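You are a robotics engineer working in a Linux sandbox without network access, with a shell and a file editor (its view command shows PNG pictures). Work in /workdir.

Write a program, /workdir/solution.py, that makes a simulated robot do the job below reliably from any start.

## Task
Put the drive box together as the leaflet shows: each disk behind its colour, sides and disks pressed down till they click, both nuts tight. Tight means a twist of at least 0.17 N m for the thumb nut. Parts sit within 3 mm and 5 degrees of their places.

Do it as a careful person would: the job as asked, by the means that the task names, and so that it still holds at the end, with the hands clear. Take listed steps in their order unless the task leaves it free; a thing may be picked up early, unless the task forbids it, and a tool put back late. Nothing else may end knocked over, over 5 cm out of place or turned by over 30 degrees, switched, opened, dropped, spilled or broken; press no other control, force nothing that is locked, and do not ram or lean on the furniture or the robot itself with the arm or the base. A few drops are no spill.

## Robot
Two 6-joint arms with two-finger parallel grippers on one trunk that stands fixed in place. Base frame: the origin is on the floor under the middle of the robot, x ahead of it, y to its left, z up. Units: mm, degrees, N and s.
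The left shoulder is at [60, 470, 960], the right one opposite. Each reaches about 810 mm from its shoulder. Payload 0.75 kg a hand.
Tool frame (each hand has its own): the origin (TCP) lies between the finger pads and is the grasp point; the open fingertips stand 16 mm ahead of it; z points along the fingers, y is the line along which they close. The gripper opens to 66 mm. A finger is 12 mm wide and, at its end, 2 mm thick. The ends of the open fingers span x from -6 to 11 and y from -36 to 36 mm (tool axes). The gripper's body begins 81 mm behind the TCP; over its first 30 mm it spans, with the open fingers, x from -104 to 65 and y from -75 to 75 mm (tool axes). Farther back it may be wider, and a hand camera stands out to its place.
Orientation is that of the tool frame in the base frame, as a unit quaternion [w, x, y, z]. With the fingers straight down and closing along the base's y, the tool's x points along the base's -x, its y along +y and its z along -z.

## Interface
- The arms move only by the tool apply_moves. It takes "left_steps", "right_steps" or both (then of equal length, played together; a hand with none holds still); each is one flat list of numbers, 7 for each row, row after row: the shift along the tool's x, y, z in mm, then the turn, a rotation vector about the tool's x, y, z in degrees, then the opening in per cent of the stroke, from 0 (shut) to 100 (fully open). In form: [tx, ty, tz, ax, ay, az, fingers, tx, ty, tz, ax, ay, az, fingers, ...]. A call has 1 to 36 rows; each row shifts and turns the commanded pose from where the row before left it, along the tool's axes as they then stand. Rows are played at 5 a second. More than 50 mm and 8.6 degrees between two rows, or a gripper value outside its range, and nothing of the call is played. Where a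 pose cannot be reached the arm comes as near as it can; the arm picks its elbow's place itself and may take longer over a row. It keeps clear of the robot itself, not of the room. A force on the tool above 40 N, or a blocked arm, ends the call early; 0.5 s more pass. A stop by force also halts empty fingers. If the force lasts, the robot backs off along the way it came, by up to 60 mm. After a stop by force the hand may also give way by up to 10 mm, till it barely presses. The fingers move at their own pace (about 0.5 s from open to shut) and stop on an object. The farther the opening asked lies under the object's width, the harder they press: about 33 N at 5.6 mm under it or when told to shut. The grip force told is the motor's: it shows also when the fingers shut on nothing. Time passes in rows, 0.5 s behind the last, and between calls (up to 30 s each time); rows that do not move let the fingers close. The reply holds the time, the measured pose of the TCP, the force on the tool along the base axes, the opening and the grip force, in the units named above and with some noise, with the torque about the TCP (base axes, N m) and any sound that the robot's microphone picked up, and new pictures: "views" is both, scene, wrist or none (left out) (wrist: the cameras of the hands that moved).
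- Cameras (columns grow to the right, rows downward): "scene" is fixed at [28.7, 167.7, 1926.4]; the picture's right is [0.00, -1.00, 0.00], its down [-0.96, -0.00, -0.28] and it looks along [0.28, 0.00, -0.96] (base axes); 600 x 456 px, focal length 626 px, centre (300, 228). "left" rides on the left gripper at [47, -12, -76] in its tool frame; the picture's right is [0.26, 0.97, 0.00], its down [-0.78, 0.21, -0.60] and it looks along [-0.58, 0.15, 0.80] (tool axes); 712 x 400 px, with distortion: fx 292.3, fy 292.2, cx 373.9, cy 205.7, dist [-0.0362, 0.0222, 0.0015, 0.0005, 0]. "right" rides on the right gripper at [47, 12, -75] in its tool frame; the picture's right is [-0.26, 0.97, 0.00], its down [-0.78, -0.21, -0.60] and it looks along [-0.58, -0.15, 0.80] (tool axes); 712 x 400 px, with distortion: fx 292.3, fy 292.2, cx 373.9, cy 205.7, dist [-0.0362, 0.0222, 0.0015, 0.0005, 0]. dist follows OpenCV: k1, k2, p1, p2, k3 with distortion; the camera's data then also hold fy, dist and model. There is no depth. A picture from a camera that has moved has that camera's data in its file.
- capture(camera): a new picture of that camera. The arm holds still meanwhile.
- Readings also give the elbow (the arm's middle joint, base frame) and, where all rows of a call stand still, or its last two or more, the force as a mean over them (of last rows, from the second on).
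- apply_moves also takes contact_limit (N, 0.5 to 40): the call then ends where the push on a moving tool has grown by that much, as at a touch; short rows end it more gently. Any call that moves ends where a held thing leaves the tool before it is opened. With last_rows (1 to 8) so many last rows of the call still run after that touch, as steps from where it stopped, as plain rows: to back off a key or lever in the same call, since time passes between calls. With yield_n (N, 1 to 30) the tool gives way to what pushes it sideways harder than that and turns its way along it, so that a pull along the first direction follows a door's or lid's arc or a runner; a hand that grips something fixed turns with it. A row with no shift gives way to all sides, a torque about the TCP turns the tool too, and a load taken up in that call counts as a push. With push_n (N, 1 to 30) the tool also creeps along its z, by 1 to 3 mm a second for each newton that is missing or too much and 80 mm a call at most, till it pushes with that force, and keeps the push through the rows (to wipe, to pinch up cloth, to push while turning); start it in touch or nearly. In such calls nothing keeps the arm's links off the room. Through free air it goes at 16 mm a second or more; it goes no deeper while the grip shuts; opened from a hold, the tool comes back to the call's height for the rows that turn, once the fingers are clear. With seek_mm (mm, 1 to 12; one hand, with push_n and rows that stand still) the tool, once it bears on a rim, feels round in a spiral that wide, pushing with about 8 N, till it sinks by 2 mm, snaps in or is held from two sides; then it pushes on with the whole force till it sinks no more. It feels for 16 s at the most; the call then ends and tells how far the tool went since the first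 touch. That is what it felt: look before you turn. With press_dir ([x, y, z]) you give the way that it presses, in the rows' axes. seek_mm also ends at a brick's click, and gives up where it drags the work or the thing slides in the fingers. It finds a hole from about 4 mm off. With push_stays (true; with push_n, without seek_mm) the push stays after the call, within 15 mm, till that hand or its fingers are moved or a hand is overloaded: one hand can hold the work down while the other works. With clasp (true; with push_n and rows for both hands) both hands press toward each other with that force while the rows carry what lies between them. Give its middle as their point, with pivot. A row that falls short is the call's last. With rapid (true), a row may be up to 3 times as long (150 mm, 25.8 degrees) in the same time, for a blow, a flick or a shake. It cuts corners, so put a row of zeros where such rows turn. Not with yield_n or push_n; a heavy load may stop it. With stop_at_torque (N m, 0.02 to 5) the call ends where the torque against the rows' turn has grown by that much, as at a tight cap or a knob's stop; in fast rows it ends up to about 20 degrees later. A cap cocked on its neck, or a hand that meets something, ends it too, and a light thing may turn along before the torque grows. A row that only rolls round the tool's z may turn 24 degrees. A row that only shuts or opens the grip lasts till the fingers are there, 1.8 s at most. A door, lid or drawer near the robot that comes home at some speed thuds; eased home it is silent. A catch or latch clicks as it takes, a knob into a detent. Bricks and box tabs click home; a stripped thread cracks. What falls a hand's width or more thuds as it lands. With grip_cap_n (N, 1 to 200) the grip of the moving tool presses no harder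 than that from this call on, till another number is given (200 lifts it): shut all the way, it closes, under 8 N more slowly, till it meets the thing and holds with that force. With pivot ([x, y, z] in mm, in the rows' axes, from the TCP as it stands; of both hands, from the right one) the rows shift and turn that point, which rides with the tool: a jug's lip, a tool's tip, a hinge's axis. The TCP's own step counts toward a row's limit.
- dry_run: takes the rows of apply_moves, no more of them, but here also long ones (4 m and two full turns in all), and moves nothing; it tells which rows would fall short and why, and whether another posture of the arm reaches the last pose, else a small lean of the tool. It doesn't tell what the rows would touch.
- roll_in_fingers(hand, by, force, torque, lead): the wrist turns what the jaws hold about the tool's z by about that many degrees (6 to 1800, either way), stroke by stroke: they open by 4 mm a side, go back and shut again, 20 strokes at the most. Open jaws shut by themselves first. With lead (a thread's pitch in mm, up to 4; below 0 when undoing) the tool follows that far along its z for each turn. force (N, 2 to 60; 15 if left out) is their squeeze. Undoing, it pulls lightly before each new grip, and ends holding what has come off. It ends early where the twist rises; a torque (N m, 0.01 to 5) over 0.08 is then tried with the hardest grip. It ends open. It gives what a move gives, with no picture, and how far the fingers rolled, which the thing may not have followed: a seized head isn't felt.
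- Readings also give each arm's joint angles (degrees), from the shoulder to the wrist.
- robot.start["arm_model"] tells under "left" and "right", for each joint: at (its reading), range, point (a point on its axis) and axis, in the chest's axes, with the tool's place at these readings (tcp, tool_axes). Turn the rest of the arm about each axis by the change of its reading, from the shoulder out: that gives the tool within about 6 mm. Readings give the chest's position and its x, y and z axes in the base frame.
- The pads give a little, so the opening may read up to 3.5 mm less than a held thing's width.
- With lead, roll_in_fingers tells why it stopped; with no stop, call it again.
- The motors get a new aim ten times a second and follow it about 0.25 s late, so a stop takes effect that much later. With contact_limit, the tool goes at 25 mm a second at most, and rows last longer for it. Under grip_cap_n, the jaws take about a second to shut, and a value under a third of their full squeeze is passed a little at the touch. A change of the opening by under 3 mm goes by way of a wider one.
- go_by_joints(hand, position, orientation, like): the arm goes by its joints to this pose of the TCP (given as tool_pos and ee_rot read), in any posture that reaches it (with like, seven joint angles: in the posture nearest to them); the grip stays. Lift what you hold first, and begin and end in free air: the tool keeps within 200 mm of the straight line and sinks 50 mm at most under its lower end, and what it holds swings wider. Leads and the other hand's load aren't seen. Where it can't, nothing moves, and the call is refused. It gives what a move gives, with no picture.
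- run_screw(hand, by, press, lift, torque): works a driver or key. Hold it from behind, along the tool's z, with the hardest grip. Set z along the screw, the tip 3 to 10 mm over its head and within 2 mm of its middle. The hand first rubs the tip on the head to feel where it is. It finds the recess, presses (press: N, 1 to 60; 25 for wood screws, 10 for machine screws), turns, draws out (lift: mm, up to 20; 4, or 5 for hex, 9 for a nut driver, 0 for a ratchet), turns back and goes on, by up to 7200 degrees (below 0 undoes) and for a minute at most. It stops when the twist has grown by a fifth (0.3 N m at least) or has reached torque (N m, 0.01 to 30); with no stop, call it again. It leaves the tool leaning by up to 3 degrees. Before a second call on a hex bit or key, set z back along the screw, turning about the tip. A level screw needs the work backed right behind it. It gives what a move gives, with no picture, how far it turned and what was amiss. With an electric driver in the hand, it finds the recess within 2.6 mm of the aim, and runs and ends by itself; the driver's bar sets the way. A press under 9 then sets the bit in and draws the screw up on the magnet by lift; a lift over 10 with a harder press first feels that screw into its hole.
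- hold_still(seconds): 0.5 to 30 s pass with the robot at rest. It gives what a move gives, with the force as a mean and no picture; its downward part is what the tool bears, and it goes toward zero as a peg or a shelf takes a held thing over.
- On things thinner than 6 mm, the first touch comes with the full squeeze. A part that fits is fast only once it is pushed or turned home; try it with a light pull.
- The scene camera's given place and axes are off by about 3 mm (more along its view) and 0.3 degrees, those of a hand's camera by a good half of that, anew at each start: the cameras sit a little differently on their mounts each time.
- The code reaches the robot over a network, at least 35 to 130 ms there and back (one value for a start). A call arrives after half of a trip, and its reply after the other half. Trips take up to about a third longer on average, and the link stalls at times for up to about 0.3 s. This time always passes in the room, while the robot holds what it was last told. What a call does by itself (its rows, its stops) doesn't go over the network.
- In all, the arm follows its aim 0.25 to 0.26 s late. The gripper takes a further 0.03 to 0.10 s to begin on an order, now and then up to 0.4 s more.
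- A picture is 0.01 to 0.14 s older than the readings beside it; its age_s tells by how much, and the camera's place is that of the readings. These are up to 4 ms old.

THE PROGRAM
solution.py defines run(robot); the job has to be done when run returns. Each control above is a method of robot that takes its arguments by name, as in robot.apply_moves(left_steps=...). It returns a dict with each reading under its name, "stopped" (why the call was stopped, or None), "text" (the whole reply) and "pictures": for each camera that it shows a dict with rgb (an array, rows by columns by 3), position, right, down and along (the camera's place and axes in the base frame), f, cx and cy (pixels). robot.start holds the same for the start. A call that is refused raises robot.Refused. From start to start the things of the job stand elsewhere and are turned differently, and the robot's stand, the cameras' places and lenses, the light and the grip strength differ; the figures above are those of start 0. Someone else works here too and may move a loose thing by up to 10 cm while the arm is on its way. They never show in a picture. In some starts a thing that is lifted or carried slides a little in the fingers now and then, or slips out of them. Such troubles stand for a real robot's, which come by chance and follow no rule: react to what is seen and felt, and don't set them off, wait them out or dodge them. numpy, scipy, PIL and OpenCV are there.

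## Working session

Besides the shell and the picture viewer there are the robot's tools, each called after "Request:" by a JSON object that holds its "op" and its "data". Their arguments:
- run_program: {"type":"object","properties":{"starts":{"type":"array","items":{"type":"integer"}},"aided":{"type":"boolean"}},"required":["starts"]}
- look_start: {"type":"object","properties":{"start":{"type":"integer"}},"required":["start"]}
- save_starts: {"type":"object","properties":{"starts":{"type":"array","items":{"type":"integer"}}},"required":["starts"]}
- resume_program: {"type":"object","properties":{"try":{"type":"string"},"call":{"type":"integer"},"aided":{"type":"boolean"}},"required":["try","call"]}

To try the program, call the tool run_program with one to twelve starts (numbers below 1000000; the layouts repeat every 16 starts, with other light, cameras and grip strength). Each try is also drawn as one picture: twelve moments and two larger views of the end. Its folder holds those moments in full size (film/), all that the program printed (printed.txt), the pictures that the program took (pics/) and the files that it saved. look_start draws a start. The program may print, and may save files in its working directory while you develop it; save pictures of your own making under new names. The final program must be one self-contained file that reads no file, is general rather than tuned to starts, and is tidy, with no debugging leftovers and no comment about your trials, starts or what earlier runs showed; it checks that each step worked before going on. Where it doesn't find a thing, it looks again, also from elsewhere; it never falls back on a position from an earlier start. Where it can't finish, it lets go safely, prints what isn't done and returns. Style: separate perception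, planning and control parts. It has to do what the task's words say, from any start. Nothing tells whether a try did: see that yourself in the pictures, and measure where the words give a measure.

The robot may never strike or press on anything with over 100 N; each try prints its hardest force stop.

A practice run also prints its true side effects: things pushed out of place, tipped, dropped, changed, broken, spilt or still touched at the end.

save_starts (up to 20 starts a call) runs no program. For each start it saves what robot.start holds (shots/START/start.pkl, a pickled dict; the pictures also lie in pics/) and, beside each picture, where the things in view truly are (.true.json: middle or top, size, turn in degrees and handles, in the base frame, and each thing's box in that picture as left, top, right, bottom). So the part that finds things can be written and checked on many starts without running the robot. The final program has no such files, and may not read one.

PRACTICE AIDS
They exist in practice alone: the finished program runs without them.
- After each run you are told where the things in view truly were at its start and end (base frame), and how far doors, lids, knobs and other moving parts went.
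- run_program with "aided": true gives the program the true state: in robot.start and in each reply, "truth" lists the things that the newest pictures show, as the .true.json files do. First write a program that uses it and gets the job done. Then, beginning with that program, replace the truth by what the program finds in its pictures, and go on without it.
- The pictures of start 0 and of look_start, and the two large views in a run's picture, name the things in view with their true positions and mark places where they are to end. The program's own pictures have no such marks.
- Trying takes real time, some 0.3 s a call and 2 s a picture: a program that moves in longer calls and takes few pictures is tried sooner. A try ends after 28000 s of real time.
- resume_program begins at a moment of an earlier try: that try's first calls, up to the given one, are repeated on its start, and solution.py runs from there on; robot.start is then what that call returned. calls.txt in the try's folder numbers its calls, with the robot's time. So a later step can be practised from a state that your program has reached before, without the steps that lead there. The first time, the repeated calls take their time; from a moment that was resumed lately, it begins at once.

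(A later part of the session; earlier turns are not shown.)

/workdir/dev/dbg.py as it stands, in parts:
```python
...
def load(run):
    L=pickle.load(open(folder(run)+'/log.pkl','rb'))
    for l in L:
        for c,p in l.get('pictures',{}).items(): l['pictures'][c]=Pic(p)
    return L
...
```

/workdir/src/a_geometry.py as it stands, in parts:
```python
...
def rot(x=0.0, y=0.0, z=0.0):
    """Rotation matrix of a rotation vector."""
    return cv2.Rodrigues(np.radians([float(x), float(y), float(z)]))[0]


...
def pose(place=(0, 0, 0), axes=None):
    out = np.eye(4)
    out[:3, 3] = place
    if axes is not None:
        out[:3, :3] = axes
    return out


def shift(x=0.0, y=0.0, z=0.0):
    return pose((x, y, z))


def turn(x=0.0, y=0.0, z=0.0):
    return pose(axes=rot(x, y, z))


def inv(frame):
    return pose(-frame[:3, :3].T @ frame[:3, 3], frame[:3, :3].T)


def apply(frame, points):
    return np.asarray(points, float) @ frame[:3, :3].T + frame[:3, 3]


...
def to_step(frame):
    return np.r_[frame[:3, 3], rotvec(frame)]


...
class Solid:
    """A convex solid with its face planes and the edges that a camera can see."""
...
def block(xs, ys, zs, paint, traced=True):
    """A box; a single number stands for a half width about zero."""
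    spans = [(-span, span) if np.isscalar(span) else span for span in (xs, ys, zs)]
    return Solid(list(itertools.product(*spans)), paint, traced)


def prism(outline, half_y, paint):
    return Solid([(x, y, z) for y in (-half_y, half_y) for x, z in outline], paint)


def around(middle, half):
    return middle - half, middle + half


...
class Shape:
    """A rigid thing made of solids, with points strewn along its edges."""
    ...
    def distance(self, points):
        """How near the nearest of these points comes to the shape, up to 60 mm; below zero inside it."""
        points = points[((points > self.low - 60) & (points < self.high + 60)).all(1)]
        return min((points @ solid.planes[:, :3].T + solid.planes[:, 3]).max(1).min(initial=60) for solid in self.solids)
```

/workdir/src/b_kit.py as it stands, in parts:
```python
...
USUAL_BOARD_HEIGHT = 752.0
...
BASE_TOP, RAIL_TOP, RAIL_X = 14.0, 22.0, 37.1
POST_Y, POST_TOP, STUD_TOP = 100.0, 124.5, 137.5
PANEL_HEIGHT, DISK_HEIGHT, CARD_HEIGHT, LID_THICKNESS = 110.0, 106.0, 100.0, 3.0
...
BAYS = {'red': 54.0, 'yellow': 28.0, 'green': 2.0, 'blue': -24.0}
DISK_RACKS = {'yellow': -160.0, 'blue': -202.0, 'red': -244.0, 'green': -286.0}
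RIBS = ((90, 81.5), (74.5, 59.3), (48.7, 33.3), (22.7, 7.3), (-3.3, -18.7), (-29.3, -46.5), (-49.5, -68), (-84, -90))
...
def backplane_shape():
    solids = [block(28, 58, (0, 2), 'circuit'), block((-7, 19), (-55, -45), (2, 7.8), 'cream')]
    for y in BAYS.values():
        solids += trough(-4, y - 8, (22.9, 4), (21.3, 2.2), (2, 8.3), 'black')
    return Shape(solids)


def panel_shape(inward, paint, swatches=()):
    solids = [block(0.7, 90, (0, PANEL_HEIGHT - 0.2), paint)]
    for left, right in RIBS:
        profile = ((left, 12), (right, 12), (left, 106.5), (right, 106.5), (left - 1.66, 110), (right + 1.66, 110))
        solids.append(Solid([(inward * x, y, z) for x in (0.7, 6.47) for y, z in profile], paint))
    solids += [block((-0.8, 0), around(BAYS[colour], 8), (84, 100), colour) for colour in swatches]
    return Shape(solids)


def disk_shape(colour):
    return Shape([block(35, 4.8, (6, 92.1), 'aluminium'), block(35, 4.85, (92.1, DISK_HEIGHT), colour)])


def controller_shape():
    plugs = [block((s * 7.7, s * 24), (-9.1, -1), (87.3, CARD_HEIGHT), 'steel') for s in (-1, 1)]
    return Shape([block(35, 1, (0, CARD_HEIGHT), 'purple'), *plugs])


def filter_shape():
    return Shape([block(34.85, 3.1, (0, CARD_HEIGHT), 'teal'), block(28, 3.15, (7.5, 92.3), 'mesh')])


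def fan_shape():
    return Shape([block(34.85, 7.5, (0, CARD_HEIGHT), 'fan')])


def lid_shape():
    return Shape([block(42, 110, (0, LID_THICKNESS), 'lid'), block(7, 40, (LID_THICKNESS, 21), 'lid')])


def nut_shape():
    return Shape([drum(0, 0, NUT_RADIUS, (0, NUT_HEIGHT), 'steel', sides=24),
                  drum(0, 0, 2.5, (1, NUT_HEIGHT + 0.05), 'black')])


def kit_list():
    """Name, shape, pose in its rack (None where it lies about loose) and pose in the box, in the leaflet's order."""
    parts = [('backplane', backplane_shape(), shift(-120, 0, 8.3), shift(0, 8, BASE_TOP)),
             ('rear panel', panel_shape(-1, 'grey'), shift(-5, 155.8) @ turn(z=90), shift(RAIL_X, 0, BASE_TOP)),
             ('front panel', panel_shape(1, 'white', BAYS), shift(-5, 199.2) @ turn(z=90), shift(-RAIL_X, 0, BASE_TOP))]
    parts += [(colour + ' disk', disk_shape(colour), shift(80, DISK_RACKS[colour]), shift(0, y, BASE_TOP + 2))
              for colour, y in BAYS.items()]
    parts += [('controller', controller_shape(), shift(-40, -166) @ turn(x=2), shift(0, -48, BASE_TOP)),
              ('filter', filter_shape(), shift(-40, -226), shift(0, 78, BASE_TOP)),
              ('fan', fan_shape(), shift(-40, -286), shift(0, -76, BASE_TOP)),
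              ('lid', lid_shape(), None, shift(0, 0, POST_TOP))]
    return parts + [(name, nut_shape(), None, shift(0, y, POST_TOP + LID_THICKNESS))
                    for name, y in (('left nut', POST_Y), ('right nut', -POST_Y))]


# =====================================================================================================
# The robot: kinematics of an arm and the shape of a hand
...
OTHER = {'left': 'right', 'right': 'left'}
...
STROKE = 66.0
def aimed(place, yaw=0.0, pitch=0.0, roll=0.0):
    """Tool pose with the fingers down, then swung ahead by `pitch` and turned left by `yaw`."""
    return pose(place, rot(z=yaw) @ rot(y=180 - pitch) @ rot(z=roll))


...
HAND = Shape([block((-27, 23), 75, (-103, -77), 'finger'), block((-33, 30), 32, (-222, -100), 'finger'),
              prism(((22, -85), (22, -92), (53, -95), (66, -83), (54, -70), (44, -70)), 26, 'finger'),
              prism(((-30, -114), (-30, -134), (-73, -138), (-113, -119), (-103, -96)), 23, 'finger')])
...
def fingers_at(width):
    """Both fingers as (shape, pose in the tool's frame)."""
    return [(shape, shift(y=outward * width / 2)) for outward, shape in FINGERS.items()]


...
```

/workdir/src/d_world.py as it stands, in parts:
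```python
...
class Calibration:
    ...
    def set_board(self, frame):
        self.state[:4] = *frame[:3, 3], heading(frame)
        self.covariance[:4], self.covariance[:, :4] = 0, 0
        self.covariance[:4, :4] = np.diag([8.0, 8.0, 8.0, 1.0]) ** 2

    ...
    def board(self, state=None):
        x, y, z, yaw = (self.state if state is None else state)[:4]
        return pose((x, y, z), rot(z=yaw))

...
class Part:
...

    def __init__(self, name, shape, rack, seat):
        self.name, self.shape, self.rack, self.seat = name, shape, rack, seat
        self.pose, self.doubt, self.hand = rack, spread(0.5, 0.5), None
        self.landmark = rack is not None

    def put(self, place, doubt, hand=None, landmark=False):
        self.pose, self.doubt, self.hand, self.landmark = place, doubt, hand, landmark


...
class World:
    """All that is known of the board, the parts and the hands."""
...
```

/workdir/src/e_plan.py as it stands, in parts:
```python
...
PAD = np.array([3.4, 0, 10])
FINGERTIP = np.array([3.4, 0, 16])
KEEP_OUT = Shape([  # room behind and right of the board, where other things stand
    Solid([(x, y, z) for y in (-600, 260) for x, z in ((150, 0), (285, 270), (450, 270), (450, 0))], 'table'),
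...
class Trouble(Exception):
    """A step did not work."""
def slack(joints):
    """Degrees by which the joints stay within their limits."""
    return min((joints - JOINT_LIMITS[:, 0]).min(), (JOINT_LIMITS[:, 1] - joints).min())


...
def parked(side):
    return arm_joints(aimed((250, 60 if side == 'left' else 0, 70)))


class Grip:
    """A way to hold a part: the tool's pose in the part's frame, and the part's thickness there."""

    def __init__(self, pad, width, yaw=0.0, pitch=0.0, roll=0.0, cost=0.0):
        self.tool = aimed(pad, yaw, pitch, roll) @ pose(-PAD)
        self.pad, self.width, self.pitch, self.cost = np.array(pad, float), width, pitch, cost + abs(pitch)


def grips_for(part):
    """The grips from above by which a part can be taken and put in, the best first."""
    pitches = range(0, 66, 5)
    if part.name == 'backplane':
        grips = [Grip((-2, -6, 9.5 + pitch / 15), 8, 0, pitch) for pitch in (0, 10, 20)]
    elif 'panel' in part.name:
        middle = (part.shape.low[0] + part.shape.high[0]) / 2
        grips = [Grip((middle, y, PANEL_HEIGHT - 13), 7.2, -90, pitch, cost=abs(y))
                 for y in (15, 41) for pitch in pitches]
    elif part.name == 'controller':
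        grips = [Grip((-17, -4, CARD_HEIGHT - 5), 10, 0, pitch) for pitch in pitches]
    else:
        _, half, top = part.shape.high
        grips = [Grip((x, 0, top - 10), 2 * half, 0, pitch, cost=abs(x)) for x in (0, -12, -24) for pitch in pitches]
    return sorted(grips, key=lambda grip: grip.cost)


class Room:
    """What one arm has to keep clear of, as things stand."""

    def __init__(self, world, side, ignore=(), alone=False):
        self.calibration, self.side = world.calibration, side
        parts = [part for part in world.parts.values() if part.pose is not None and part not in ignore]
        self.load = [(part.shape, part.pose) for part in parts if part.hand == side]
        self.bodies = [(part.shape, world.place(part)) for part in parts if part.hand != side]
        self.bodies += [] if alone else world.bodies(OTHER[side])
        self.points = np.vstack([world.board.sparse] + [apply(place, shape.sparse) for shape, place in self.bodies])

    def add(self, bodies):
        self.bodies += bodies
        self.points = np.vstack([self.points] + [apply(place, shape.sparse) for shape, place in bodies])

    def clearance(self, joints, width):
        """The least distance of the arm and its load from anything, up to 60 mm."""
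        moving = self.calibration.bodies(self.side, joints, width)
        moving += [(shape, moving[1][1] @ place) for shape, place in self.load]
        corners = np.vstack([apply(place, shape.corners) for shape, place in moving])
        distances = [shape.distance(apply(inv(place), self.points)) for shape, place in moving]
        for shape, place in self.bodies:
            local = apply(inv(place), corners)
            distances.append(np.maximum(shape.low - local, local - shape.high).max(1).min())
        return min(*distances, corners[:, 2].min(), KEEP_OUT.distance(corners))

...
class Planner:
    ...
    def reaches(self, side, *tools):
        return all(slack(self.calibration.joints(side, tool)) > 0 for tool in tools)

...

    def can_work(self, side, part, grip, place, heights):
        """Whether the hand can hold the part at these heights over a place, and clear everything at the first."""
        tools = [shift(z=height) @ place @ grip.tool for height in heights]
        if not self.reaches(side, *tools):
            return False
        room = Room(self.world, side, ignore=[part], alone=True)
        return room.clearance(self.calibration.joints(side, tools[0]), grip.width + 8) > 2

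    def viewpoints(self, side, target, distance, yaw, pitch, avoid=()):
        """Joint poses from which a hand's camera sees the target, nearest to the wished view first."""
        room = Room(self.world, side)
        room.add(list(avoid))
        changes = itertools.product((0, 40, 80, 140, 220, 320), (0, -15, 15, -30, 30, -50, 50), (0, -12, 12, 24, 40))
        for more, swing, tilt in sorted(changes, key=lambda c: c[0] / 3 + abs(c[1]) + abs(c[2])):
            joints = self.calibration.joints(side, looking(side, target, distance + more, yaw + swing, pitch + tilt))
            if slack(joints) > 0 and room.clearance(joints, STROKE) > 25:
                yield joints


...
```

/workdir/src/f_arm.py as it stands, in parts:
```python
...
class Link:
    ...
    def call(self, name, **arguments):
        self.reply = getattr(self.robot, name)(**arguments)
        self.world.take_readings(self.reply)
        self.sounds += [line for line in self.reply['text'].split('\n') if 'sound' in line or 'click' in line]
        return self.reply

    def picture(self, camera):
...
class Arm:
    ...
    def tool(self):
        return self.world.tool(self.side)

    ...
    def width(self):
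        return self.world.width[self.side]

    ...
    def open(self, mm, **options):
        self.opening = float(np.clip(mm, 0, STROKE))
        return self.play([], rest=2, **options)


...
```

```bash
cd /workdir && cat dev/rec.py dev/e6.py dev/all.py dev/dbg.py dev/vf.py dev/mk.sh; ls runs; ls runs/009_start2 | head -30; tail -60 runs/009_start2/trace.txt | cut -c1-220
```

```text
import pickle,time,os,traceback
np.set_printoptions(precision=2,suppress=True,linewidth=200)
LOG=[];ARMS={}
_call=Link.call
def _rec(self,name,**a):
    r=_call(self,name,**a);d=dict(r);d['call']=name;d['args']={k:v for k,v in a.items() if 'steps' not in k};LOG.append(d);return r
Link.call=_rec
_play=Arm.play
def _p(self,aims,rest=0,**o):
    r=_play(self,aims,rest,**o);LOG[-1].update(side=self.side,aim=self.aim.copy(),q=self.joints.copy(),sense=self.sense.copy(),tool=self.tool,tag=TAG[0]);return r
Arm.play=_p
TAG=['']
FITS=[];VERB=[True]
def say(*a):
    s=' '.join(str(x) for x in a);open('trace.txt','a').write(f'[{len(LOG)-1+BASE[0]}] '+s+'\n')
BASE=[0]
_fit=Fit.__init__
def _f(self,view,group,frame,cov,hiders=()):
    _fit(self,view,group,frame,cov,hiders)
    if self.count>=12: FITS.append(dict(call=view.call,cam=view.cam,n=len(group),points=apply(self.frame@inv(self._last),self.outline.points),found=self.found,score=self.score))
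Fit.__init__=_f
_ref=Fit._refine
def _r(self,*a): self._last=self.frame;_ref(self,*a)
Fit._refine=_r
_view=View.__init__
def _v(self,p):
    _view(self,p);self.call,self.cam=next(((i+BASE[0],c) for i in range(len(LOG)-1,-1,-1) for c,x in LOG[i].get('pictures',{}).items() if x is p),(-1,''))
View.__init__=_v
_see=World.see
def _s(self,side,*a,**k):
    T=self.tool(side);S=_see(self,side,*a,**k);say('see',side,round(S.score,2),to_step(inv(T)@self.tool(side))[:3],'board',self.calibration.state[:4]);return S
World.see=_s
_meas=World.measure
def _m(self,part,sight,*a,**k):
    T=part.pose;r=_meas(self,part,sight,*a,**k);tr=[(t['centre'],t['yaw'],t['tilt']) for t in LOG[sight.view.call-BASE[0]].get('truth',[]) if part.name.split()[-1 if 'nut' in part.name else 0] in t['name'] and 'job' not in t['name']]
    say('measure',part.name,sight.camera,sight.view.call,round(r,2),FITS[-1]['found'].size,'step',to_step(inv(T)@part.pose),'sd',np.sqrt(np.diag(part.doubt)),'off seat',to_step(inv(part.seat)@self.place(part)),tr or '');return r
World.measure=_m
_call2=Link.call
def _c(self,name,**a):
    n=len(self.sounds);r=_call2(self,name,**a)
    if len(self.sounds)>n: say('SOUND',self.sounds[n:])
    if r['stopped']: say('STOPPED',r['stopped'])
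    if 'out of reach' in r['text']: say('REACH')
    for s in SIDES:
        if s+'_steps' in a:
            held=[p for p in self.world.parts.values() if p.hand==s];T=self.world.tool(s)
            say('  move',s,len(a[s+'_steps'])//7,'t',r['time_s'],'tip',apply(T,FINGERTIP),'w',r[s+'_width'],r[s+'_grip_force'],'F',r.get(s+'_mean force',r[s+'_contact_force']),*[('held',to_step(inv(p.seat)@self.world.place(p)).round(1).tolist()) for p in held])
    return r
Link.call=_c
def checkpoint(c,name):
    r=c.link.robot;rep=c.link.reply;c.link.robot=c.link.reply=None
    st=dict(call=len(LOG)-1+BASE[0],cal=c.world.calibration.__dict__,parts={n:{k:v for k,v in p.__dict__.items() if k!='shape'} for n,p in c.world.parts.items()},arms={s:{k:v for k,v in a.__dict__.items() if k not in('link','world')} for s,a in c.arms.items()})
    c.link.robot=r;c.link.reply=rep;pickle.dump(st,open(f'cp_{st["call"]}.pkl','wb'));say('CHECKPOINT',name)
def restore(c,path):
    st=pickle.load(open(path,'rb'));BASE[0]=st['call'];c.world.calibration.__dict__.update(st['cal'])
    for n,d in st['parts'].items(): c.world.parts[n].__dict__.update({k:v for k,v in d.items() if k!='rack'})
    for s,d in st['arms'].items(): c.arms[s].__dict__.update(d)
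def finish():
    for l in LOG:
        for p in l.get('pictures',{}).values(): p['png']=cv2.imencode('.png',np.asarray(p.pop('rgb'),np.uint8))[1]
    pickle.dump([{}]*BASE[0]+LOG,open('log.pkl','wb'));pickle.dump(FITS,open('fits.pkl','wb'))

def run(robot):
    LOG.append(dict(robot.start));c=Crew(robot);W=c.world
    try:
        c.get_ready();checkpoint(c,'ready');a,r=c.arms['left'],c.arms['right']
        for name,rim in(('backplane',5),('rear panel',8),('front panel',8)):
            part=W.parts[name];g=next(g for g in grips_for(part) if c.planner.can_work('left',part,g,part.pose,(0,45)) and c.planner.can_work('left',part,g,part.seat,(0,40,130)))
            c.take(a,part,g);checkpoint(c,name+' taken')
            top=shift(z=30 if name=='backplane' else 40)@part.seat@inv(part.pose)
            c.travel(a,a.joints_at(top))
            ok=c.take_viewpoint(r,part.seat[:3,3]+(0,0,20),280,45,30)
            c.inspect(a,part,r)
            c.glide(a,shift(z=rim+9)@part.seat@inv(part.pose),30);a.learn()
            c.enter(a,part,rim,r)
            T=a.tool;T=shift(z=-c.height(part))@T
            for f in ((4,) if name=='backplane' else (4,8,12,16,20,24)):
                n=len(c.link.sounds);a.push(T,f)
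                if len(c.link.sounds)>n:break
            a.push(T,0);a.open(g.width+8);c.glide(a,a.tool@shift(z=-50));part.put(part.seat,spread((.5,.5,3),1));a.open(66)
            for x in(a,r): W.measure(part,c.look(x))
            part.landmark=True;c.travel(r,parked('right'));checkpoint(c,name+' in')
    except Exception: traceback.print_exc()
    finally: finish()
import glob
for f in sorted(glob.glob('/workdir/src/[a-z]_*.py'))+['/workdir/dev/dbg.py']: exec(compile(open(f).read(),f,'exec'))
import pickle,glob,sys,time
sys.path.insert(0,'/workdir/dev')
from vl import tile
import numpy as np,cv2
np.set_printoptions(precision=2,suppress=True,linewidth=200)
def folder(run): return sorted(glob.glob(f'/workdir/runs/{run}*'),key=len)[0]
class Pic(dict):
    def __missing__(s,k):
        if k=='rgb': return cv2.imdecode(s['png'],1)
        raise KeyError(k)
def load(run):
    L=pickle.load(open(folder(run)+'/log.pkl','rb'))
    for l in L:
        for c,p in l.get('pictures',{}).items(): l['pictures'][c]=Pic(p)
    return L
def overlay(view,sets,sc=2,flip=True,label='',crop=None):
    im=((view.rgb[...,::-1]/255.)**.7*255).astype(np.uint8)
    im=cv2.resize(im,None,fx=sc,fy=sc,interpolation=cv2.INTER_CUBIC)
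    for pts,found,*col in sets:
        px=(view.pixels(pts)+.5)*sc-.5
        for (u,v),f in zip(px,np.broadcast_to(found,len(px))):
            if abs(u)<1e4 and abs(v)<1e4: cv2.circle(im,(int(u*16),int(v*16)),12 if sc>1.4 else 6,(col[0] if col else (0,255,0)) if f else (0,0,255),-1,cv2.LINE_AA,4)
    if flip: im=im[::-1,::-1].copy()
    if crop: im=im[int(crop[1]*sc):int(crop[3]*sc),int(crop[0]*sc):int(crop[2]*sc)].copy()
    cv2.putText(im,label,(3,18),0,.6,(0,255,255),2)
    return im
def plot(series,title='',size=(500,260)):
    """series: list of (x,y)"""
    im=np.full((size[1],size[0],3),255,np.uint8);X=np.concatenate([s[0] for s in series]);Y=np.concatenate([s[1] for s in series])
    cols=[(0,0,0),(0,0,255),(0,160,0),(255,0,0),(0,160,220),(200,0,200),(160,160,0),(120,120,120)]
    f=lambda x,y:np.c_[40+(np.array(x)-X.min())/(np.ptp(X)+1e-9)*(size[0]-50),size[1]-15-(np.array(y)-Y.min())/(np.ptp(Y)+1e-9)*(size[1]-35)].astype(np.int32)
    for y in np.linspace(Y.min(),Y.max(),5):
        p=f([X.min()],[y])[0];cv2.line(im,(40,p[1]),(size[0],p[1]),(220,220,220));cv2.putText(im,'%.2f'%y,(0,p[1]+4),0,.35,(0,0,0))
    for (x,y),c in zip(series,cols*9):
        P=f(x,y);cv2.polylines(im,[P],False,c,1,cv2.LINE_AA)
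        for p in P: cv2.circle(im,tuple(p),2,c,-1)
    cv2.putText(im,title+'  x %.1f..%.1f'%(X.min(),X.max()),(45,12),0,.4,(0,0,0));return im
# vf.py run scale cols call[:crop] ... ; prefix call with r for raw (no overlay)
exec(open('/workdir/dev/all.py').read())
L=load(sys.argv[1]);F=pickle.load(open(folder(sys.argv[1])+'/fits.pkl','rb'));ims=[]
for f in sys.argv[4:]:
    crop=None
    if ':' in f: f,crop=f.split(':');crop=list(map(int,crop.split(',')))
    raw=f[0]=='r';i=int(f.lstrip('r'));cam=list(L[i]['pictures'])[0];v=View(L[i]['pictures'][cam])
    fs=[x for x in F if x['call']==i and not raw]
    ims.append(overlay(v,[(x['points'],x['found'],(0,255,0) if k==0 else (255,255,0)) for k,x in enumerate(fs)],float(sys.argv[2]),cam!='scene',f'{i} {cam} '+' '.join('%.2f'%x['score'] for x in fs),crop))
tile(ims,int(sys.argv[3]))
cd /workdir; cat src/[a-z]_*.py dev/rec.py dev/$1.py > solution.py; python3 -m py_compile solution.py
002_start7
003_start0
004_start11
005_start1
006_start1
007_start16
007_start2
007_start5
008_start2
009_start2
calls.txt
cp_123.pkl
cp_23.pkl
cp_30.pkl
cp_50.pkl
cp_57.pkl
cp_86.pkl
cp_93.pkl
film
film.png
fits.pkl
log.pkl
pics
printed.txt
solution.py
trace.txt
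[76]   move left 5 t 144.4 tip [ 35.61  14.09 109.94] w 6.3 32.8 F [-4.36, 4.15, 15.37] ('held', [0.8, -0.1, -0.4, 0.1, 0.2, 0.1])
[77]   move left 5 t 145.9 tip [ 35.7   14.1  109.94] w 6.3 32.5 F [-3.88, 3.43, 20.18] ('held', [0.8, -0.0, -0.4, 0.1, 0.2, 0.1])
[78]   move left 5 t 147.5 tip [ 35.8   14.2  109.94] w 6.3 32.6 F [0.09, 0.36, 26.07] ('held', [0.9, 0.1, -0.4, 0.1, 0.2, 0.1])
[79]   move left 5 t 149.1 tip [ 35.82  14.29 109.84] w 6.3 32.7 F [3.82, -1.6, 31.51] ('held', [1.0, 0.1, -0.5, 0.1, 0.2, 0.0])
[80]   move left 5 t 150.6 tip [ 35.49  13.99 110.04] w 6.3 33.0 F [-5.66, 4.14, 5.42] ('held', [0.5, -0.2, -0.3, 0.1, 0.3, 0.0])
[81]   move left 2 t 152.6 tip [ 35.49  13.89 110.04] w 15.3 0.1 F [-0.43, 0.45, 0.53] ('held', [0.5, -0.3, -0.3, 0.1, 0.3, 0.0])
[82]   move left 7 t 154.6 tip [ 35.58  20.66 160.28] w 15.3 0.1 F [1.98, -1.66, -3.95] ('held', [1.2, 6.4, 49.9, 0.0, -0.0, 0.2])
[83]   move left 2 t 156.4 tip [ 35.68  20.66 160.58] w 66.1 0.1 F [-0.92, 0.67, -0.35]
[84] see left 0.71 [ 0.04 -0.01  0.03] board [469.63 123.34 751.32  -0.06]
[84] measure rear panel left 84 0.85 368 step [0.58 0.16 0.17 0.05 0.2  0.07] sd [0.2  0.42 0.39 0.17 0.08 0.07] off seat [0.58 0.16 0.17 0.05 0.2  0.07] [([505.0, 125.0, 821.0], -90.0, 0)]
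[85] see right 0.73 [ 0.18 -0.54 -0.05] board [469.56 123.51 751.41  -0.16]
[85] measure rear panel right 85 0.84 314 step [ 0.   -0.6  -0.34 -0.25  0.02 -0.02] sd [0.18 0.22 0.18 0.1  0.08 0.06] off seat [ 0.58 -0.44 -0.16 -0.2   0.21  0.05] [([505.0, 125.0, 821.0], -90.0, 0)]
[86]   move right 22 t 162.1 tip [-161.59 -596.62  260.49] w 66.1 0.1 F [5.52, 0.25, 1.45]
[86] CHECKPOINT rear panel in
[87]   move left 21 t 167.0 tip [-20.1  202.01 141.6 ] w 66.1 0.0 F [8.45, -3.27, -1.03]
[88] see left 0.82 [ 0.24  0.24 -0.19] board [469.81 123.32 751.24  -0.17]
[88] measure front panel left 88 0.76 305 step [ 0.36  0.09  0.31 -0.08  0.28 -0.05] sd [0.4  0.59 0.39 0.27 0.21 0.08] off seat [ 32.01 199.56 -13.69  -0.28   0.16  89.95] [([465.0, 327.0, 807.0], 0.0, 0)]
[89]   move left 5 t 169.0 tip [-20.29 201.87 115.04] w 21.2 0.0 F [0.76, -0.25, 3.22]
[90]   move left 6 t 170.7 tip [-21.31 201.1   91.81] w 21.2 0.0 F [0.14, -0.32, 2.64]
[91]   move left 3 t 171.9 tip [-20.38 202.08  91.9 ] w 21.2 0.1 F [4.02, -1.57, -0.29]
[92]   move left 2 t 173.2 tip [-20.25 202.07  91.8 ] w 6.3 33.0 F [5.91, -2.35, 0.6]
[93]   move left 10 t 175.7 tip [-20.16 203.07 135.62] w 6.1 32.9 F [0.96, -0.07, -5.79] ('held', [31.6, 199.8, 30.1, -0.0, 0.4, 89.9])
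[93] CHECKPOINT front panel taken
[94]   move left 10 t 178.8 tip [-63.78 139.39 292.29] w 6.1 33.3 F [2.5, -0.6, -4.6] ('held', [-10.1, 122.1, 188.7, -4.8, -3.6, 45.1])
[95]   move left 13 t 181.9 tip [-36.42  16.22 142.8 ] w 6.1 33.5 F [-6.67, 6.08, -1.27] ('held', [-2.8, 1.6, 37.2, 0.2, 0.4, -0.2])
[96]   move right 3 t 183.9 tip [-185.51 -596.98  285.84] w 66.1 0.1 F [4.4, -0.9, 0.8]
[97]   move right 19 t 188.3 tip [-152.66 -100.28  174.51] w 66.1 0.1 F [-1.8, -6.0, 0.5]
[98]   move right 6 t 190.0 tip [-160.25  -95.29  119.79] w 66.1 0.1 F [-0.32, 1.02, 2.41]
[99] see right 0.68 [ 0.04 -0.25  0.09] board [469.67 123.29 751.26  -0.2 ]
[100] see left 0.72 [-0.02 -0.15  0.03] board [469.76 123.27 751.3   -0.2 ]
[100] measure front panel right 99 0.94 285 step [ 1.46  0.18  0.13  0.04 -0.82  0.19] sd [0.43 0.29 0.18 0.09 0.29 0.2 ] off seat [-0.31  0.76 37.16  0.16 -0.6  -0.07] [([434.0, 125.0, 858.0], -90.0, 0)]
[100] measure front panel left 100 0.73 178 step [-1.24 -0.18 -0.09 -0.07  0.71 -0.08] sd [0.19 0.2  0.16 0.08 0.09 0.09] off seat [-1.55  0.58 37.05  0.08  0.11 -0.14] [([434.0, 125.0, 858.0], -90.0, 0)]
[101]   move left 6 t 192.6 tip [-35.84  15.4  119.1 ] w 6.1 32.9 F [0.92, -0.85, 1.92] ('held', [-2.1, 0.9, 13.5, 0.3, 0.3, -0.1])
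[102] see right 0.65 [-0.09 -0.13  0.14] board [469.62 123.2  751.34  -0.2 ]
[103] see left 0.72 [0.03 0.03 0.13] board [469.6  123.18 751.33  -0.2 ]
[103] measure front panel right 102 0.89 291 step [ 0.96 -0.    0.01  0.03 -0.52  0.14] sd [0.36 0.28 0.19 0.1  0.22 0.2 ] off seat [-1.05  0.96 13.4   0.34 -0.17  0.03] [([434.0, 126.0, 834.0], -90.0, 0)]
[103] measure front panel left 103 0.79 179 step [-0.65 -0.12 -0.1  -0.07  0.34 -0.14] sd [0.17 0.2  0.16 0.09 0.08 0.09] off seat [-1.7   0.84 13.29  0.27  0.18 -0.11] [([434.0, 126.0, 834.0], -90.0, 0)]
[104]   move left 3 t 194.4 tip [-35.66  14.27 115.46] w 6.1 32.7 F [-0.28, 0.23, 1.4] ('held', [-1.7, -0.8, 9.9, 0.0, 0.3, 0.2])
[105]   move left 3 t 195.5 tip [-35.12  15.   115.86] w 6.1 32.8 F [2.81, -3.01, -4.14] ('held', [-1.0, 0.1, 10.2, 0.1, 0.1, 0.1])
[106]   move left 3 t 196.7 tip [-34.89  14.88 116.36] w 6.1 32.9 F [2.03, -1.86, -5.12] ('held', [-0.6, -0.2, 10.8, 0.0, 0.1, 0.2])
[107]   move left 3 t 197.9 tip [-34.39  14.98 116.86] w 6.1 32.5 F [-1.91, 1.56, -3.27] ('held', [-0.1, -0.1, 11.2, 0.0, 0.1, 0.2])
[108]   move left 7 t 199.8 tip [-34.22  14.7  108.98] w 6.1 33.2 F [0.87, -0.23, 1.58] ('held', [-0.0, -0.0, 3.3, 0.2, 0.1, 0.1])
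[109]   move left 5 t 201.4 tip [-34.66  15.2  105.58] w 6.1 32.6 F [-0.66, 0.36, 9.54] ('held', [-0.7, 0.5, -0.1, 0.2, 0.2, 0.0])
[110]   move left 5 t 203.0 tip [-34.66  15.22 105.58] w 6.1 33.1 F [-7.28, 6.84, 11.95] ('held', [-0.7, 0.7, -0.1, 0.3, 0.2, 0.0])
[111]   move left 5 t 204.5 tip [-34.55  15.31 105.58] w 6.1 33.1 F [-1.83, 1.67, 17.86] ('held', [-0.5, 0.7, -0.1, 0.3, 0.2, 0.0])
[112]   move left 5 t 206.1 tip [-34.55  15.31 105.58] w 6.1 33.2 F [0.6, -0.05, 23.39] ('held', [-0.5, 0.7, -0.1, 0.3, 0.2, 0.0])
[113]   move left 5 t 207.7 tip [-34.46  15.32 105.58] w 6.1 32.8 F [-5.33, 4.43, 24.04] ('held', [-0.5, 0.8, -0.1, 0.3, 0.2, 0.0])
[114]   move left 5 t 209.2 tip [-34.46  15.42 105.48] w 6.1 32.6 F [-0.1, 0.17, 30.8] ('held', [-0.5, 0.9, -0.2, 0.3, 0.2, 0.1])
[115]   move left 5 t 210.8 tip [-34.76  15.12 105.68] w 6.1 32.6 F [-5.61, 4.34, 2.95] ('held', [-0.8, 0.6, 0.0, 0.3, 0.2, 0.0])
[116]   move left 2 t 212.2 tip [-34.86  15.22 105.68] w 15.1 0.1 F [-0.5, 0.15, -0.43] ('held', [-0.9, 0.7, 0.0, 0.3, 0.2, 0.0])
[117]   move left 7 t 214.1 tip [-34.47  14.3  158.52] w 15.1 0.0 F [1.15, -1.08, -4.54] ('held', [-0.2, -0.9, 52.9, -0.1, 0.0, -0.1])
[118]   move left 2 t 216.3 tip [-33.94  14.3  158.52] w 66.1 0.1 F [1.84, -1.58, 1.02]
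[119] see left 0.76 [-0.01 -0.22 -0.01] board [469.75 123.1  751.41  -0.19]
[119] measure front panel left 119 0.76 340 step [-0.74 -0.05  0.03 -0.02 -0.09  0.08] sd [0.21 0.42 0.38 0.19 0.1  0.07] off seat [-0.74 -0.05  0.03 -0.02 -0.09  0.08] [([435.0, 125.0, 821.0], -90.0, 0)]
[120] see right 0.68 [ 0.04 -0.26  0.02] board [469.62 123.15 751.41  -0.22]
[120] measure front panel right 120 0.84 269 step [ 0.09 -0.25  0.23 -0.13 -0.01 -0.01] sd [0.2  0.19 0.16 0.09 0.09 0.07] off seat [-0.65 -0.3   0.26 -0.15 -0.09  0.07] [([435.0, 125.0, 821.0], -90.0, 0)]
[121]   move right 3 t 218.5 tip [-151.48 -105.6   167.38] w 66.1 0.1 F [0.8, 2.2, -5.0]
[122]   move right 19 t 222.9 tip [-185.26 -594.65  288.09] w 66.1 0.1 F [4.7, 0.8, 1.2]
[123]   move right 6 t 224.7 tip [-163.76 -596.2   263.96] w 66.1 0.1 F [-3.87, 0.11, -1.67]
[123] CHECKPOINT front panel in
```

View /workdir/start0/pics/000_scene.png

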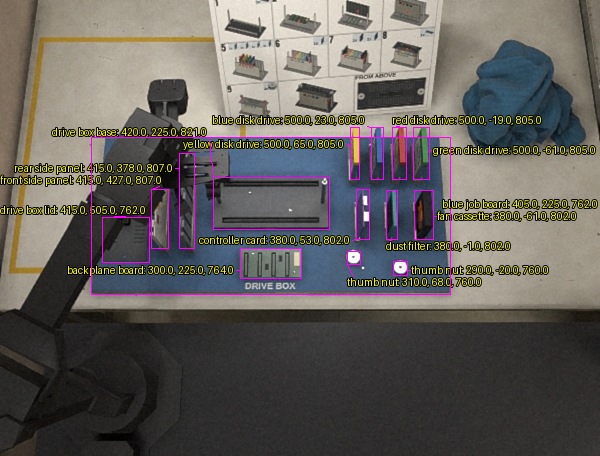

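```bash
cd /workdir && cat > t1.py <<'E'
exec(open('dev/all.py').read())
L=load('009')
for i,l in enumerate(L):
    if 'heard' in l.get('text',''): print(i,l.get('heard'),[x for x in l['text'].split('\n') if 'heard' in x])
print(L[109]['text'][:1500]); print(list(L[109]))
for t in L[120]['truth']: print({k:v for k,v in t.items() if k not in('box','boxes')})
E
python3 t1.py | cut -c1-400; cat dev/vl.py | head -12
```

```text
74 snap ['heard: snap']
109 snap ['heard: snap']
time_s: 201.4
left_tool_pos: [435.5, 137.6, 872.7]
left_ee_rot: [-0.009, 0.71, 0.704, 0.0]
left_contact_force: [-1.0, 0.7, 11.4]
left_mean force: [-0.66, 0.36, 9.54]
left_moment: [-0.09, 0.05, 0.01]
left_width: 6.1
left_grip_force: 32.6
left_joint angles: [41.6, 35.2, 0.0, 73.9, -0.2, 71.9, -48.9]
left_elbow: [226.0, 323.2, 1170.9]
right_tool_pos: [305.0, 20.7, 881.4]
right_ee_rot: [0.328, -0.352, 0.866, 0.135]
right_contact_force: [-0.3, -1.1, 1.5]
right_mean force: [-0.52, -0.94, 1.74]
right_moment: [-0.07, 0.0, -0.02]
right_width: 66.1
right_grip_force: 0.0
right_joint angles: [69.3, 25.2, 0.0, 100.5, -47.1, 22.2, 64.1]
right_elbow: [123.9, -300.1, 1206.0]
left joints allow a turn about the tool's z of: [120.0, -220.0]
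chest position: [-0.1, 0.1, 959.9]
chest axes: [[1.0, 0.0, 0.0002], [0.0, 1.0, 0.0], [-0.0002, 0.0, 1.0]]
heard: snap
['stopped', 'text', 'time_s', 'left_tool_pos', 'left_ee_rot', 'left_contact_force', 'left_mean force', 'left_moment', 'left_width', 'left_grip_force', 'left_joint angles', 'left_elbow', 'right_tool_pos', 'right_ee_rot', 'right_contact_force', 'right_mean force', 'right_moment', 'right_width', 'right_grip_force', 'right_joint angles', 'right_elbow', "left joints allow a turn about the tool's z of",
{'name': 'backplane board', 'centre': [470.0, 133.0, 770.0], 'size': [116.0, 56.0, 9.0], 'yaw': -90.0, 'tilt': 0, 'foot_top_z': [766.0, 775.0]}
{'name': 'fan cassette', 'centre': [430.0, -161.0, 802.0], 'size': [15.0, 70.0, 100.0], 'yaw': -90.0, 'tilt': 0, 'foot_top_z': [752.0, 852.0]}
{'name': 'dust filter', 'centre': [430.0, -101.0, 802.0], 'size': [6.0, 70.0, 100.0], 'yaw': -90.0, 'tilt': 0, 'foot_top_z': [752.0, 852.0]}
{'name': 'controller card', 'centre': [430.0, -48.0, 802.0], 'size': [10.0, 70.0, 100.0], 'yaw': -90.0, 'tilt': 4, 'foot_top_z': [751.0, 852.0]}
{'name': 'drive box lid', 'centre': [524.0, 484.0, 761.0], 'size': [220.0, 84.0, 21.0], 'yaw': -105.0, 'tilt': 5, 'foot_top_z': [740.0, 782.0]}
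{'name': 'front side panel', 'centre': [435.0, 125.0, 821.0], 'size': [180.0, 7.0, 110.0], 'yaw': -90.0, 'tilt': 0, 'foot_top_z': [766.0, 876.0]}
{'name': 'rear side panel', 'centre': [505.0, 125.0, 821.0], 'size': [180.0, 7.0, 110.0], 'yaw': -90.0, 'tilt': 0, 'foot_top_z': [766.0, 876.0]}
{'name': 'red disk drive', 'centre': [550.0, -119.0, 805.0], 'size': [10.0, 70.0, 106.0], 'yaw': -90.0, 'tilt': 0, 'foot_top_z': [752.0, 858.0]}
{'name': 'yellow disk drive', 'centre': [550.0, -35.0, 805.0], 'size': [10.0, 70.0, 106.0], 'yaw': -90.0, 'tilt': 0, 'foot_top_z': [752.0, 858.0]}
{'name': 'green disk drive', 'centre': [550.0, -161.0, 805.0], 'size': [10.0, 70.0, 106.0], 'yaw': -90.0, 'tilt': 0, 'foot_top_z': [752.0, 858.0]}
{'name': 'blue disk drive', 'centre': [550.0, -77.0, 805.0], 'size': [10.0, 70.0, 106.0], 'yaw': -90.0, 'tilt': 0, 'foot_top_z': [752.0, 858.0]}
{'name': 'thumb nut', 'centre': [332.0, -61.0, 760.0], 'size': [24.0, 24.0, 16.0], 'yaw': -56.0, 'tilt': 0, 'foot_top_z': [752.0, 768.0]}
{'name': 'thumb nut', 'centre': [333.0, -134.0, 760.0], 'size': [24.0, 24.0, 16.0], 'yaw': 150.0, 'tilt': 0, 'foot_top_z': [752.0, 768.0]}
{'name': 'drive box base', 'centre': [470.0, 125.0, 821.0], 'size': [224.0, 104.0, 137.0], 'yaw': -90.0, 'tilt': 0, 'foot_top_z': [752.0, 889.0]}
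{'name': 'blue job board', 'centre': [455.0, 125.0, 762.0], 'size': [680.0, 320.0, 44.0], 'yaw': -90.0, 'tilt': 0, 'foot_top_z': [740.0, 784.0]}
{'name': 'drive box leaflet', 'centre': [767.0, 58.0, 873.0], 'size': [420.0, 193.0, 265.0], 'yaw': -95.0, 'tilt': 0, 'foot_top_z': [740.0, 1005.0]}
import sys,cv2,numpy as np,pickle,glob
# usage: vl.py run scale cols idx[cam][:crop(in upright coords)] ...  -> pics/a.png
def tile(ims,cols,out='/workdir/pics/a.png'):
    H=max(i.shape[0] for i in ims);W=max(i.shape[1] for i in ims)
    ims=[cv2.copyMakeBorder(i,0,H-i.shape[0],0,W-i.shape[1],0) for i in ims]
    while len(ims)%cols: ims.append(ims[0]*0)
    cv2.imwrite(out,np.vstack([np.hstack(ims[i:i+cols]) for i in range(0,len(ims),cols)]))
if __name__=='__main__':
  L=pickle.load(open(glob.glob(f'/workdir/runs/{sys.argv[1]}*/log.pkl')[0],'rb'));sc,cols=float(sys.argv[2]),int(sys.argv[3])
  ims=[]
  for f in sys.argv[4:]:
    crop=None
```

```bash
cd /workdir && python3 - <<'E'
import re
def sub(f,a,b):
    s=open(f).read(); assert s.count(a)==1,(f,a,s.count(a)); open(f,'w').write(s.replace(a,b))
open('dev/ed.py','w').write('''def sub(f,a,b):
    f='/workdir/'+f;s=open(f).read(); assert s.count(a)==1,(f,a,s.count(a)); open(f,'w').write(s.replace(a,b))
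def cut(f,a,z,b):
    """replace from a up to (not including) z; z=None: to the end"""
    f='/workdir/'+f;s=open(f).read(); assert s.count(a)==1,(f,a,s.count(a)); i=s.index(a); j=s.index(z,i+1) if z else len(s); open(f,'w').write(s[:i]+b+s[j:])
''')
exec(open('dev/ed.py').read())
cut('src/b_kit.py','def panel_shape','def disk_shape','''def panel_shape(inward, paint, swatches=()):
    section = ((-1.5, 0), (1.5, 0), (1.5, 106.5), (-0.1, PANEL_HEIGHT - 0.2), (-1.5, PANEL_HEIGHT - 0.2))
    solids = [prism([(inward * x, z) for x, z in section], 90, paint)]
    for left, right in RIBS:
        profile = ((left, 10), (right, 10), (left, 106.5), (right, 106.5), (left - 1.66, 110), (right + 1.66, 110))
        solids.append(Solid([(inward * x, y, z) for x in (1.4, 5.65) for y, z in profile], paint))
    solids += [block((-1.6, 0), around(BAYS[colour], 8), (84, 100), colour) for colour in swatches]
    return Shape(solids)


''')
sub('src/b_kit.py','155.8)','155.05)');sub('src/b_kit.py','199.2)','199.95)')
sub('src/f_arm.py',"""        self.sounds += [line for line in self.reply['text'].split('\\n') if 'sound' in line or 'click' in line]
""","""        if self.reply.get('heard'):
            self.sounds.append(self.reply['heard'])
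""")
E
cat > t1.py <<'E'
exec(open('dev/all.py').read())
def hand_at(tool,width): return [(HAND,tool)]+[(s,tool@p) for s,p in fingers_at(width)]
def hg(a,b):
    return min(s.distance(apply(inv(p),np.vstack([apply(q,t.sparse) for t,q in two]))) for one,two in((a,b),(b,a)) for s,p in one)
t=time.time()
for rp in((-24,0,96),(-27,0,76)):
  for x in(-12,0,12):
    for pl in (0,20):
      print(rp,x,pl,[round(hg(hand_at(Grip(rp,9.6,0,pl+d).tool,20),hand_at(Grip((x,0,96),9.6,0,pl).tool,20))) for d in range(40,76,5)])
print((time.time()-t)/96)
R=Grip((-24,0,96),9.6,0,50).tool;Lh=Grip((0,0,96),9.6,0,0).tool
print('L moves: rows dz, cols dx 0..-40')
for dz in(0,-10,-20,-30,-45,-60):print(dz,[round(hg(hand_at(R,20),hand_at(Lh@shift(dx,0,dz),20))) for dx in(0,-10,-20,-30,-40)],[round(hg(hand_at(R@shift(dx,0,dz),20),hand_at(Lh,20))) for dx in(0,10,20,30,40)])
E
python3 t1.py
```

```text
(-24, 0, 96) -12 0 [-28, -15, -2, -2, -1, -1, -1, -1]
(-24, 0, 96) -12 20 [-29, -16, -3, -1, -1, -1, -1, -1]
(-24, 0, 96) 0 0 [-16, -3, 9, 10, 10, 9, 9, 9]
(-24, 0, 96) 0 20 [-17, -4, 5, 7, 7, 7, 7, 7]
(-24, 0, 96) 12 0 [-4, 9, 19, 20, 19, 18, 18, 18]
(-24, 0, 96) 12 20 [-6, 5, 11, 15, 14, 15, 15, 15]
(-27, 0, 76) -12 0 [-20, -12, 1, 9, 9, 8, 8, 9]
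(-27, 0, 76) -12 20 [-19, -6, 7, 10, 10, 10, 9, 9]
(-27, 0, 76) 0 0 [-13, 0, 11, 17, 17, 17, 17, 17]
(-27, 0, 76) 0 20 [-8, 5, 15, 18, 16, 17, 16, 17]
(-27, 0, 76) 12 0 [-1, 11, 20, 27, 28, 27, 26, 24]
(-27, 0, 76) 12 20 [4, 14, 25, 26, 25, 26, 25, 25]
0.001470250387986501
L moves: rows dz, cols dx 0..-40
0 [9, 17, 24, 33, 41] [9, 15, 18, 20, 19]
-10 [10, 16, 25, 33, 40] [13, 20, 25, 30, 29]
-20 [9, 18, 23, 30, 36] [14, 24, 32, 35, 38]
-30 [4, 10, 16, 22, 28] [16, 26, 35, 42, 47]
-45 [-8, -2, 4, 11, 17] [20, 28, 37, 46, 55]
-60 [-11, -12, -4, 5, 13] [27, 33, 39, 49, 58]
```

```bash
cd /workdir && python3 - <<'E'
exec(open('dev/ed.py').read())
cut('src/e_plan.py','class Grip:','class Room:','''class Grip:
    """A way to hold a part: the tool's pose in the part's frame, and the part's thickness there."""

    def __init__(self, pad, width, yaw=0.0, pitch=0.0, roll=0.0, cost=0.0):
        self.tool = aimed(pad, yaw, pitch, roll) @ pose(-PAD)
        self.pad, self.width, self.pitch, self.cost = np.array(pad, float), width, pitch, cost + abs(pitch)


def top_grips(part):
    """The grips from above by which a part can be taken and put in, the best first."""
    pitches = range(-10, 66, 5)
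    if part.name == 'backplane':
        grips = [Grip((-2, -6, 9.5 + pitch / 15), 8, 0, pitch) for pitch in (0, 10, 20)]
    elif 'panel' in part.name:
        middle = (part.shape.low[0] + part.shape.high[0]) / 2
        grips = [Grip((middle, y, PANEL_HEIGHT - 13), 7.2, -90, pitch, cost=abs(y))
                 for y in (15, 41) for pitch in pitches]
    elif part.name == 'controller':
        grips = [Grip((x, -4, CARD_HEIGHT - 5), 10, 0, pitch, cost=x) for x in (-17, 17) for pitch in pitches]
    else:
        _, half, top = part.shape.high
        grips = [Grip((x, 0, top - 10), 2 * half, 0, pitch, cost=abs(x)) for x in (0, 12, -12, -24) for pitch in pitches]
    return sorted(grips, key=lambda grip: grip.cost)


def edge_grips(part):
    """Grips on the near edge of a disk or card, which leave its top free for the other hand."""
    if part.name == 'backplane' or 'panel' in part.name:
        return []
    _, half, top = part.shape.high
    return [Grip((x, 0, top - below), 2 * half, 0, pitch)
            for pitch in range(30, 96, 5) for x, below in ((-26, 28), (-24, 12))]


def hand_at(tool, width):
    return [(HAND, tool)] + [(shape, tool @ place) for shape, place in fingers_at(width)]


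def hand_gap(one, other):
    """The distance between two hands at these tool poses."""
    hands = hand_at(one, 20), hand_at(other, 20)
    clouds = [np.vstack([apply(place, shape.sparse) for shape, place in hand]) for hand in hands]
    return min(shape.distance(apply(inv(place), cloud)) for hand, cloud in zip(hands, clouds[::-1]) for shape, place in hand)


''')
sub('src/e_plan.py','''        for shape, place in self.bodies:
            local = apply(inv(place), corners)
            distances.append(np.maximum(shape.low - local, local - shape.high).max(1).min())
''','''        distances += [shape.distance(apply(inv(place), corners)) for shape, place in self.bodies]
''')
cut('src/e_plan.py','    def can_work','    def viewpoints','''    def can_work(self, side, part, tool, width, heights):
        """Whether the hand reaches these heights over a pose, and clears all but the part at the first."""
        tools = [shift(z=height) @ tool for height in heights]
        if not self.reaches(side, *tools):
            return False
        room = Room(self.world, side, ignore=[part], alone=True)
        return room.clearance(self.calibration.joints(side, tools[0]), width) > 2

    def can_take(self, side, part, grip):
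        tool = self.world.place(part) @ grip.tool
        return self.can_work(side, part, tool, grip.width + WIDE_GAP, (0, part.lift))

    def can_place(self, side, part, tool, width):
        """Whether a hand that has this pose on the part can put it into the box."""
        return self.can_work(side, part, part.seat @ tool, width + NARROW_GAP, (0, part.rim + HOVER))

    def first_grip(self, part):
        """The hand and the grip for taking a part up: one that can also put it in, or else hand it over well."""
        grips = top_grips(part)
        for side, grip in itertools.product(SIDES, grips):
            if grip.cost <= 50 and self.can_take(side, part, grip) and self.can_place(side, part, grip.tool, grip.width):
                return side, grip
        finals = [grip for grip in grips if self.can_place('left', part, grip.tool, grip.width)][:12]
        firsts = [grip for grip in edge_grips(part) if self.can_take('right', part, grip)]
        if not firsts or not finals:
            raise Trouble(f'the {part.name} is out of reach')
        return 'right', max(firsts, key=lambda first: max(
            min(hand_gap(first.tool, final.tool), GOOD_HAND_GAP) - final.cost / 20 for final in finals))

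    def next_grip(self, part):
        """The grip by which the other hand takes a part over. If it can't put it in so, it hands it back."""
        def room(grip):
            return min(hand_gap(inv(part.pose), grip.tool), GOOD_HAND_GAP)

        if part.hand == 'left':
            grips = [grip for grip in edge_grips(part) if room(grip) > LEAST_HAND_GAP]
            return sorted(grips, key=lambda grip: abs(grip.pitch - 85) - room(grip))
        grips = [grip for grip in top_grips(part) if room(grip) > LEAST_HAND_GAP]
        return sorted(grips, key=lambda grip: (not self.can_place('left', part, grip.tool, grip.width),
                                               grip.cost / 20 - room(grip)))

    def meeting(self, part, grip):
        """A pose of a held part at which the other hand can take it by this grip, or None."""
        holds = {part.hand: inv(part.pose), OTHER[part.hand]: grip.tool}
        rooms = {side: Room(self.world, side, alone=True) for side in SIDES}

        def joints(place, side):
            return [self.calibration.joints(side, place @ holds[side] @ way) for way in (np.eye(4), ASIDE[side])]

        def ease(place):
            return min(slack(each) for side in SIDES for each in joints(place, side))

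        to_board, top = inv(self.calibration.board()), shift(z=-part.shape.high[2])
        for height in (270, 300, 340):
            places = [to_board @ pose((x, y, USUAL_BOARD_HEIGHT + height), rot(z=yaw) @ rot(y=tilt)) @ top
                      for x, y, yaw, tilt in itertools.product((300, 340), (-20, 30), (55, 70, 85), (0, 15, 30))]
            for place in sorted(places, key=ease, reverse=True)[:6]:
                if ease(place) > 3 and all(rooms[side].clearance(each, STROKE) > 20
                                           for side in SIDES for each in joints(place, side)):
                    return place
        return None

''')
sub('src/e_plan.py','''KEEP_OUT = ''','''WIDE_GAP, NARROW_GAP, HOVER = 14.0, 7.0, 22.0
LEAST_HAND_GAP, GOOD_HAND_GAP = 9.0, 16.0
ASIDE = {'left': shift(-45, 0, -42), 'right': shift(12, 0, -55)}  # where a hand comes from and goes to at a handover
KEEP_OUT = ''')
cut('src/b_kit.py','def kit_list','\n\n# ====','''def kit_list():
    """The parts in the leaflet's order: name, shape, pose in the rack (None if it lies about loose), pose in the box,
    the lift that frees it from where it lies, and the height over its seat at which it first meets the box."""
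    upright = turn(z=90)
    parts = [('backplane', backplane_shape(), shift(-120, 0, 8.3), shift(0, 8, BASE_TOP), 45, 5),
             ('rear panel', panel_shape(-1, 'grey'), shift(-5, 155.05) @ upright, shift(RAIL_X, 0, BASE_TOP), 50, 8),
             ('front panel', panel_shape(1, 'white', BAYS), shift(-5, 199.95) @ upright, shift(-RAIL_X, 0, BASE_TOP), 50, 8)]
    parts += [(colour + ' disk', disk_shape(colour), shift(80, DISK_RACKS[colour]), shift(0, y, BASE_TOP + 2), 50, 102)
              for colour, y in BAYS.items()]
    parts += [('controller', controller_shape(), shift(-40, -166) @ turn(x=2), shift(0, -48, BASE_TOP), 50, 110),
              ('filter', filter_shape(), shift(-40, -226), shift(0, 78, BASE_TOP), 50, 110),
              ('fan', fan_shape(), shift(-40, -286), shift(0, -76, BASE_TOP), 50, 110),
              ('lid', lid_shape(), None, shift(0, 0, POST_TOP), 60, 13)]
    return parts + [(name, nut_shape(), None, shift(0, y, POST_TOP + LID_THICKNESS), 50, 10)
                    for name, y in (('left nut', POST_Y), ('right nut', -POST_Y))]
''')
sub('src/d_world.py','''    def __init__(self, name, shape, rack, seat):
        self.name, self.shape, self.rack, self.seat = name, shape, rack, seat
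''','''    def __init__(self, name, shape, rack, seat, lift, rim):
        self.name, self.shape, self.rack, self.seat, self.lift, self.rim = name, shape, rack, seat, lift, rim
''')
E
cat > t1.py <<'E'
exec(open('dev/all.py').read())
for bx,by in((420,225),(420,125),(470,125),(520,125),(520,175),(470,175),(370,125),(470,225)):
    W=World();W.calibration.set_board(shift(bx,by,752));P=Planner(W);print('==',bx,by)
    for s in SIDES: W.joints[s]=parked(s);W.width[s]=66
    for p in list(W.parts.values())[:10]:
        t=time.time();s,g=P.first_grip(p);txt=f'{p.name}: {s[0]}{g.pad[[0,2]].round()}p{g.pitch}'
        p.put(inv(g.tool),None,s);n=0
        while not P.can_place(p.hand,p,inv(p.pose),g.width) and n<5:
            g2=P.next_grip(p)[0];m=P.meeting(p,g2);n+=1
            txt+=f' -({hand_gap(g.tool,g2.tool):.0f} {None if m is None else to_step(W.calibration.board()@m).round().astype(int)})-> {OTHER[p.hand][0]}{g2.pad[[0,2]].round()}p{g2.pitch}';g=g2;p.put(inv(g.tool),None,OTHER[p.hand])
        p.put(p.seat,None)
        if n or g.pitch: print(txt,round(time.time()-t,1))
E
python3 t1.py
```

```text
== 420 225
red disk: l[ 0. 96.]p35 0.0
yellow disk: l[ 0. 96.]p10 0.0
green disk: r[-24.  94.]p50 -(18 [282 -20 930 -18  26  68])-> l[12. 96.]p0 0.8
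blue disk: l[ 0. 96.]p20 0.0Traceback (most recent call last):
  File "/workdir/t1.py", line 6, in <module>
    t=time.time();s,g=P.first_grip(p);txt=f'{p.name}: {s[0]}{g.pad[[0,2]].round()}p{g.pitch}'
                      ~~~~~~~~~~~~^^^
  File "/workdir/src/e_plan.py", line 169, in first_grip
    raise Trouble(f'the {part.name} is out of reach')
Trouble: the filter is out of reach
```

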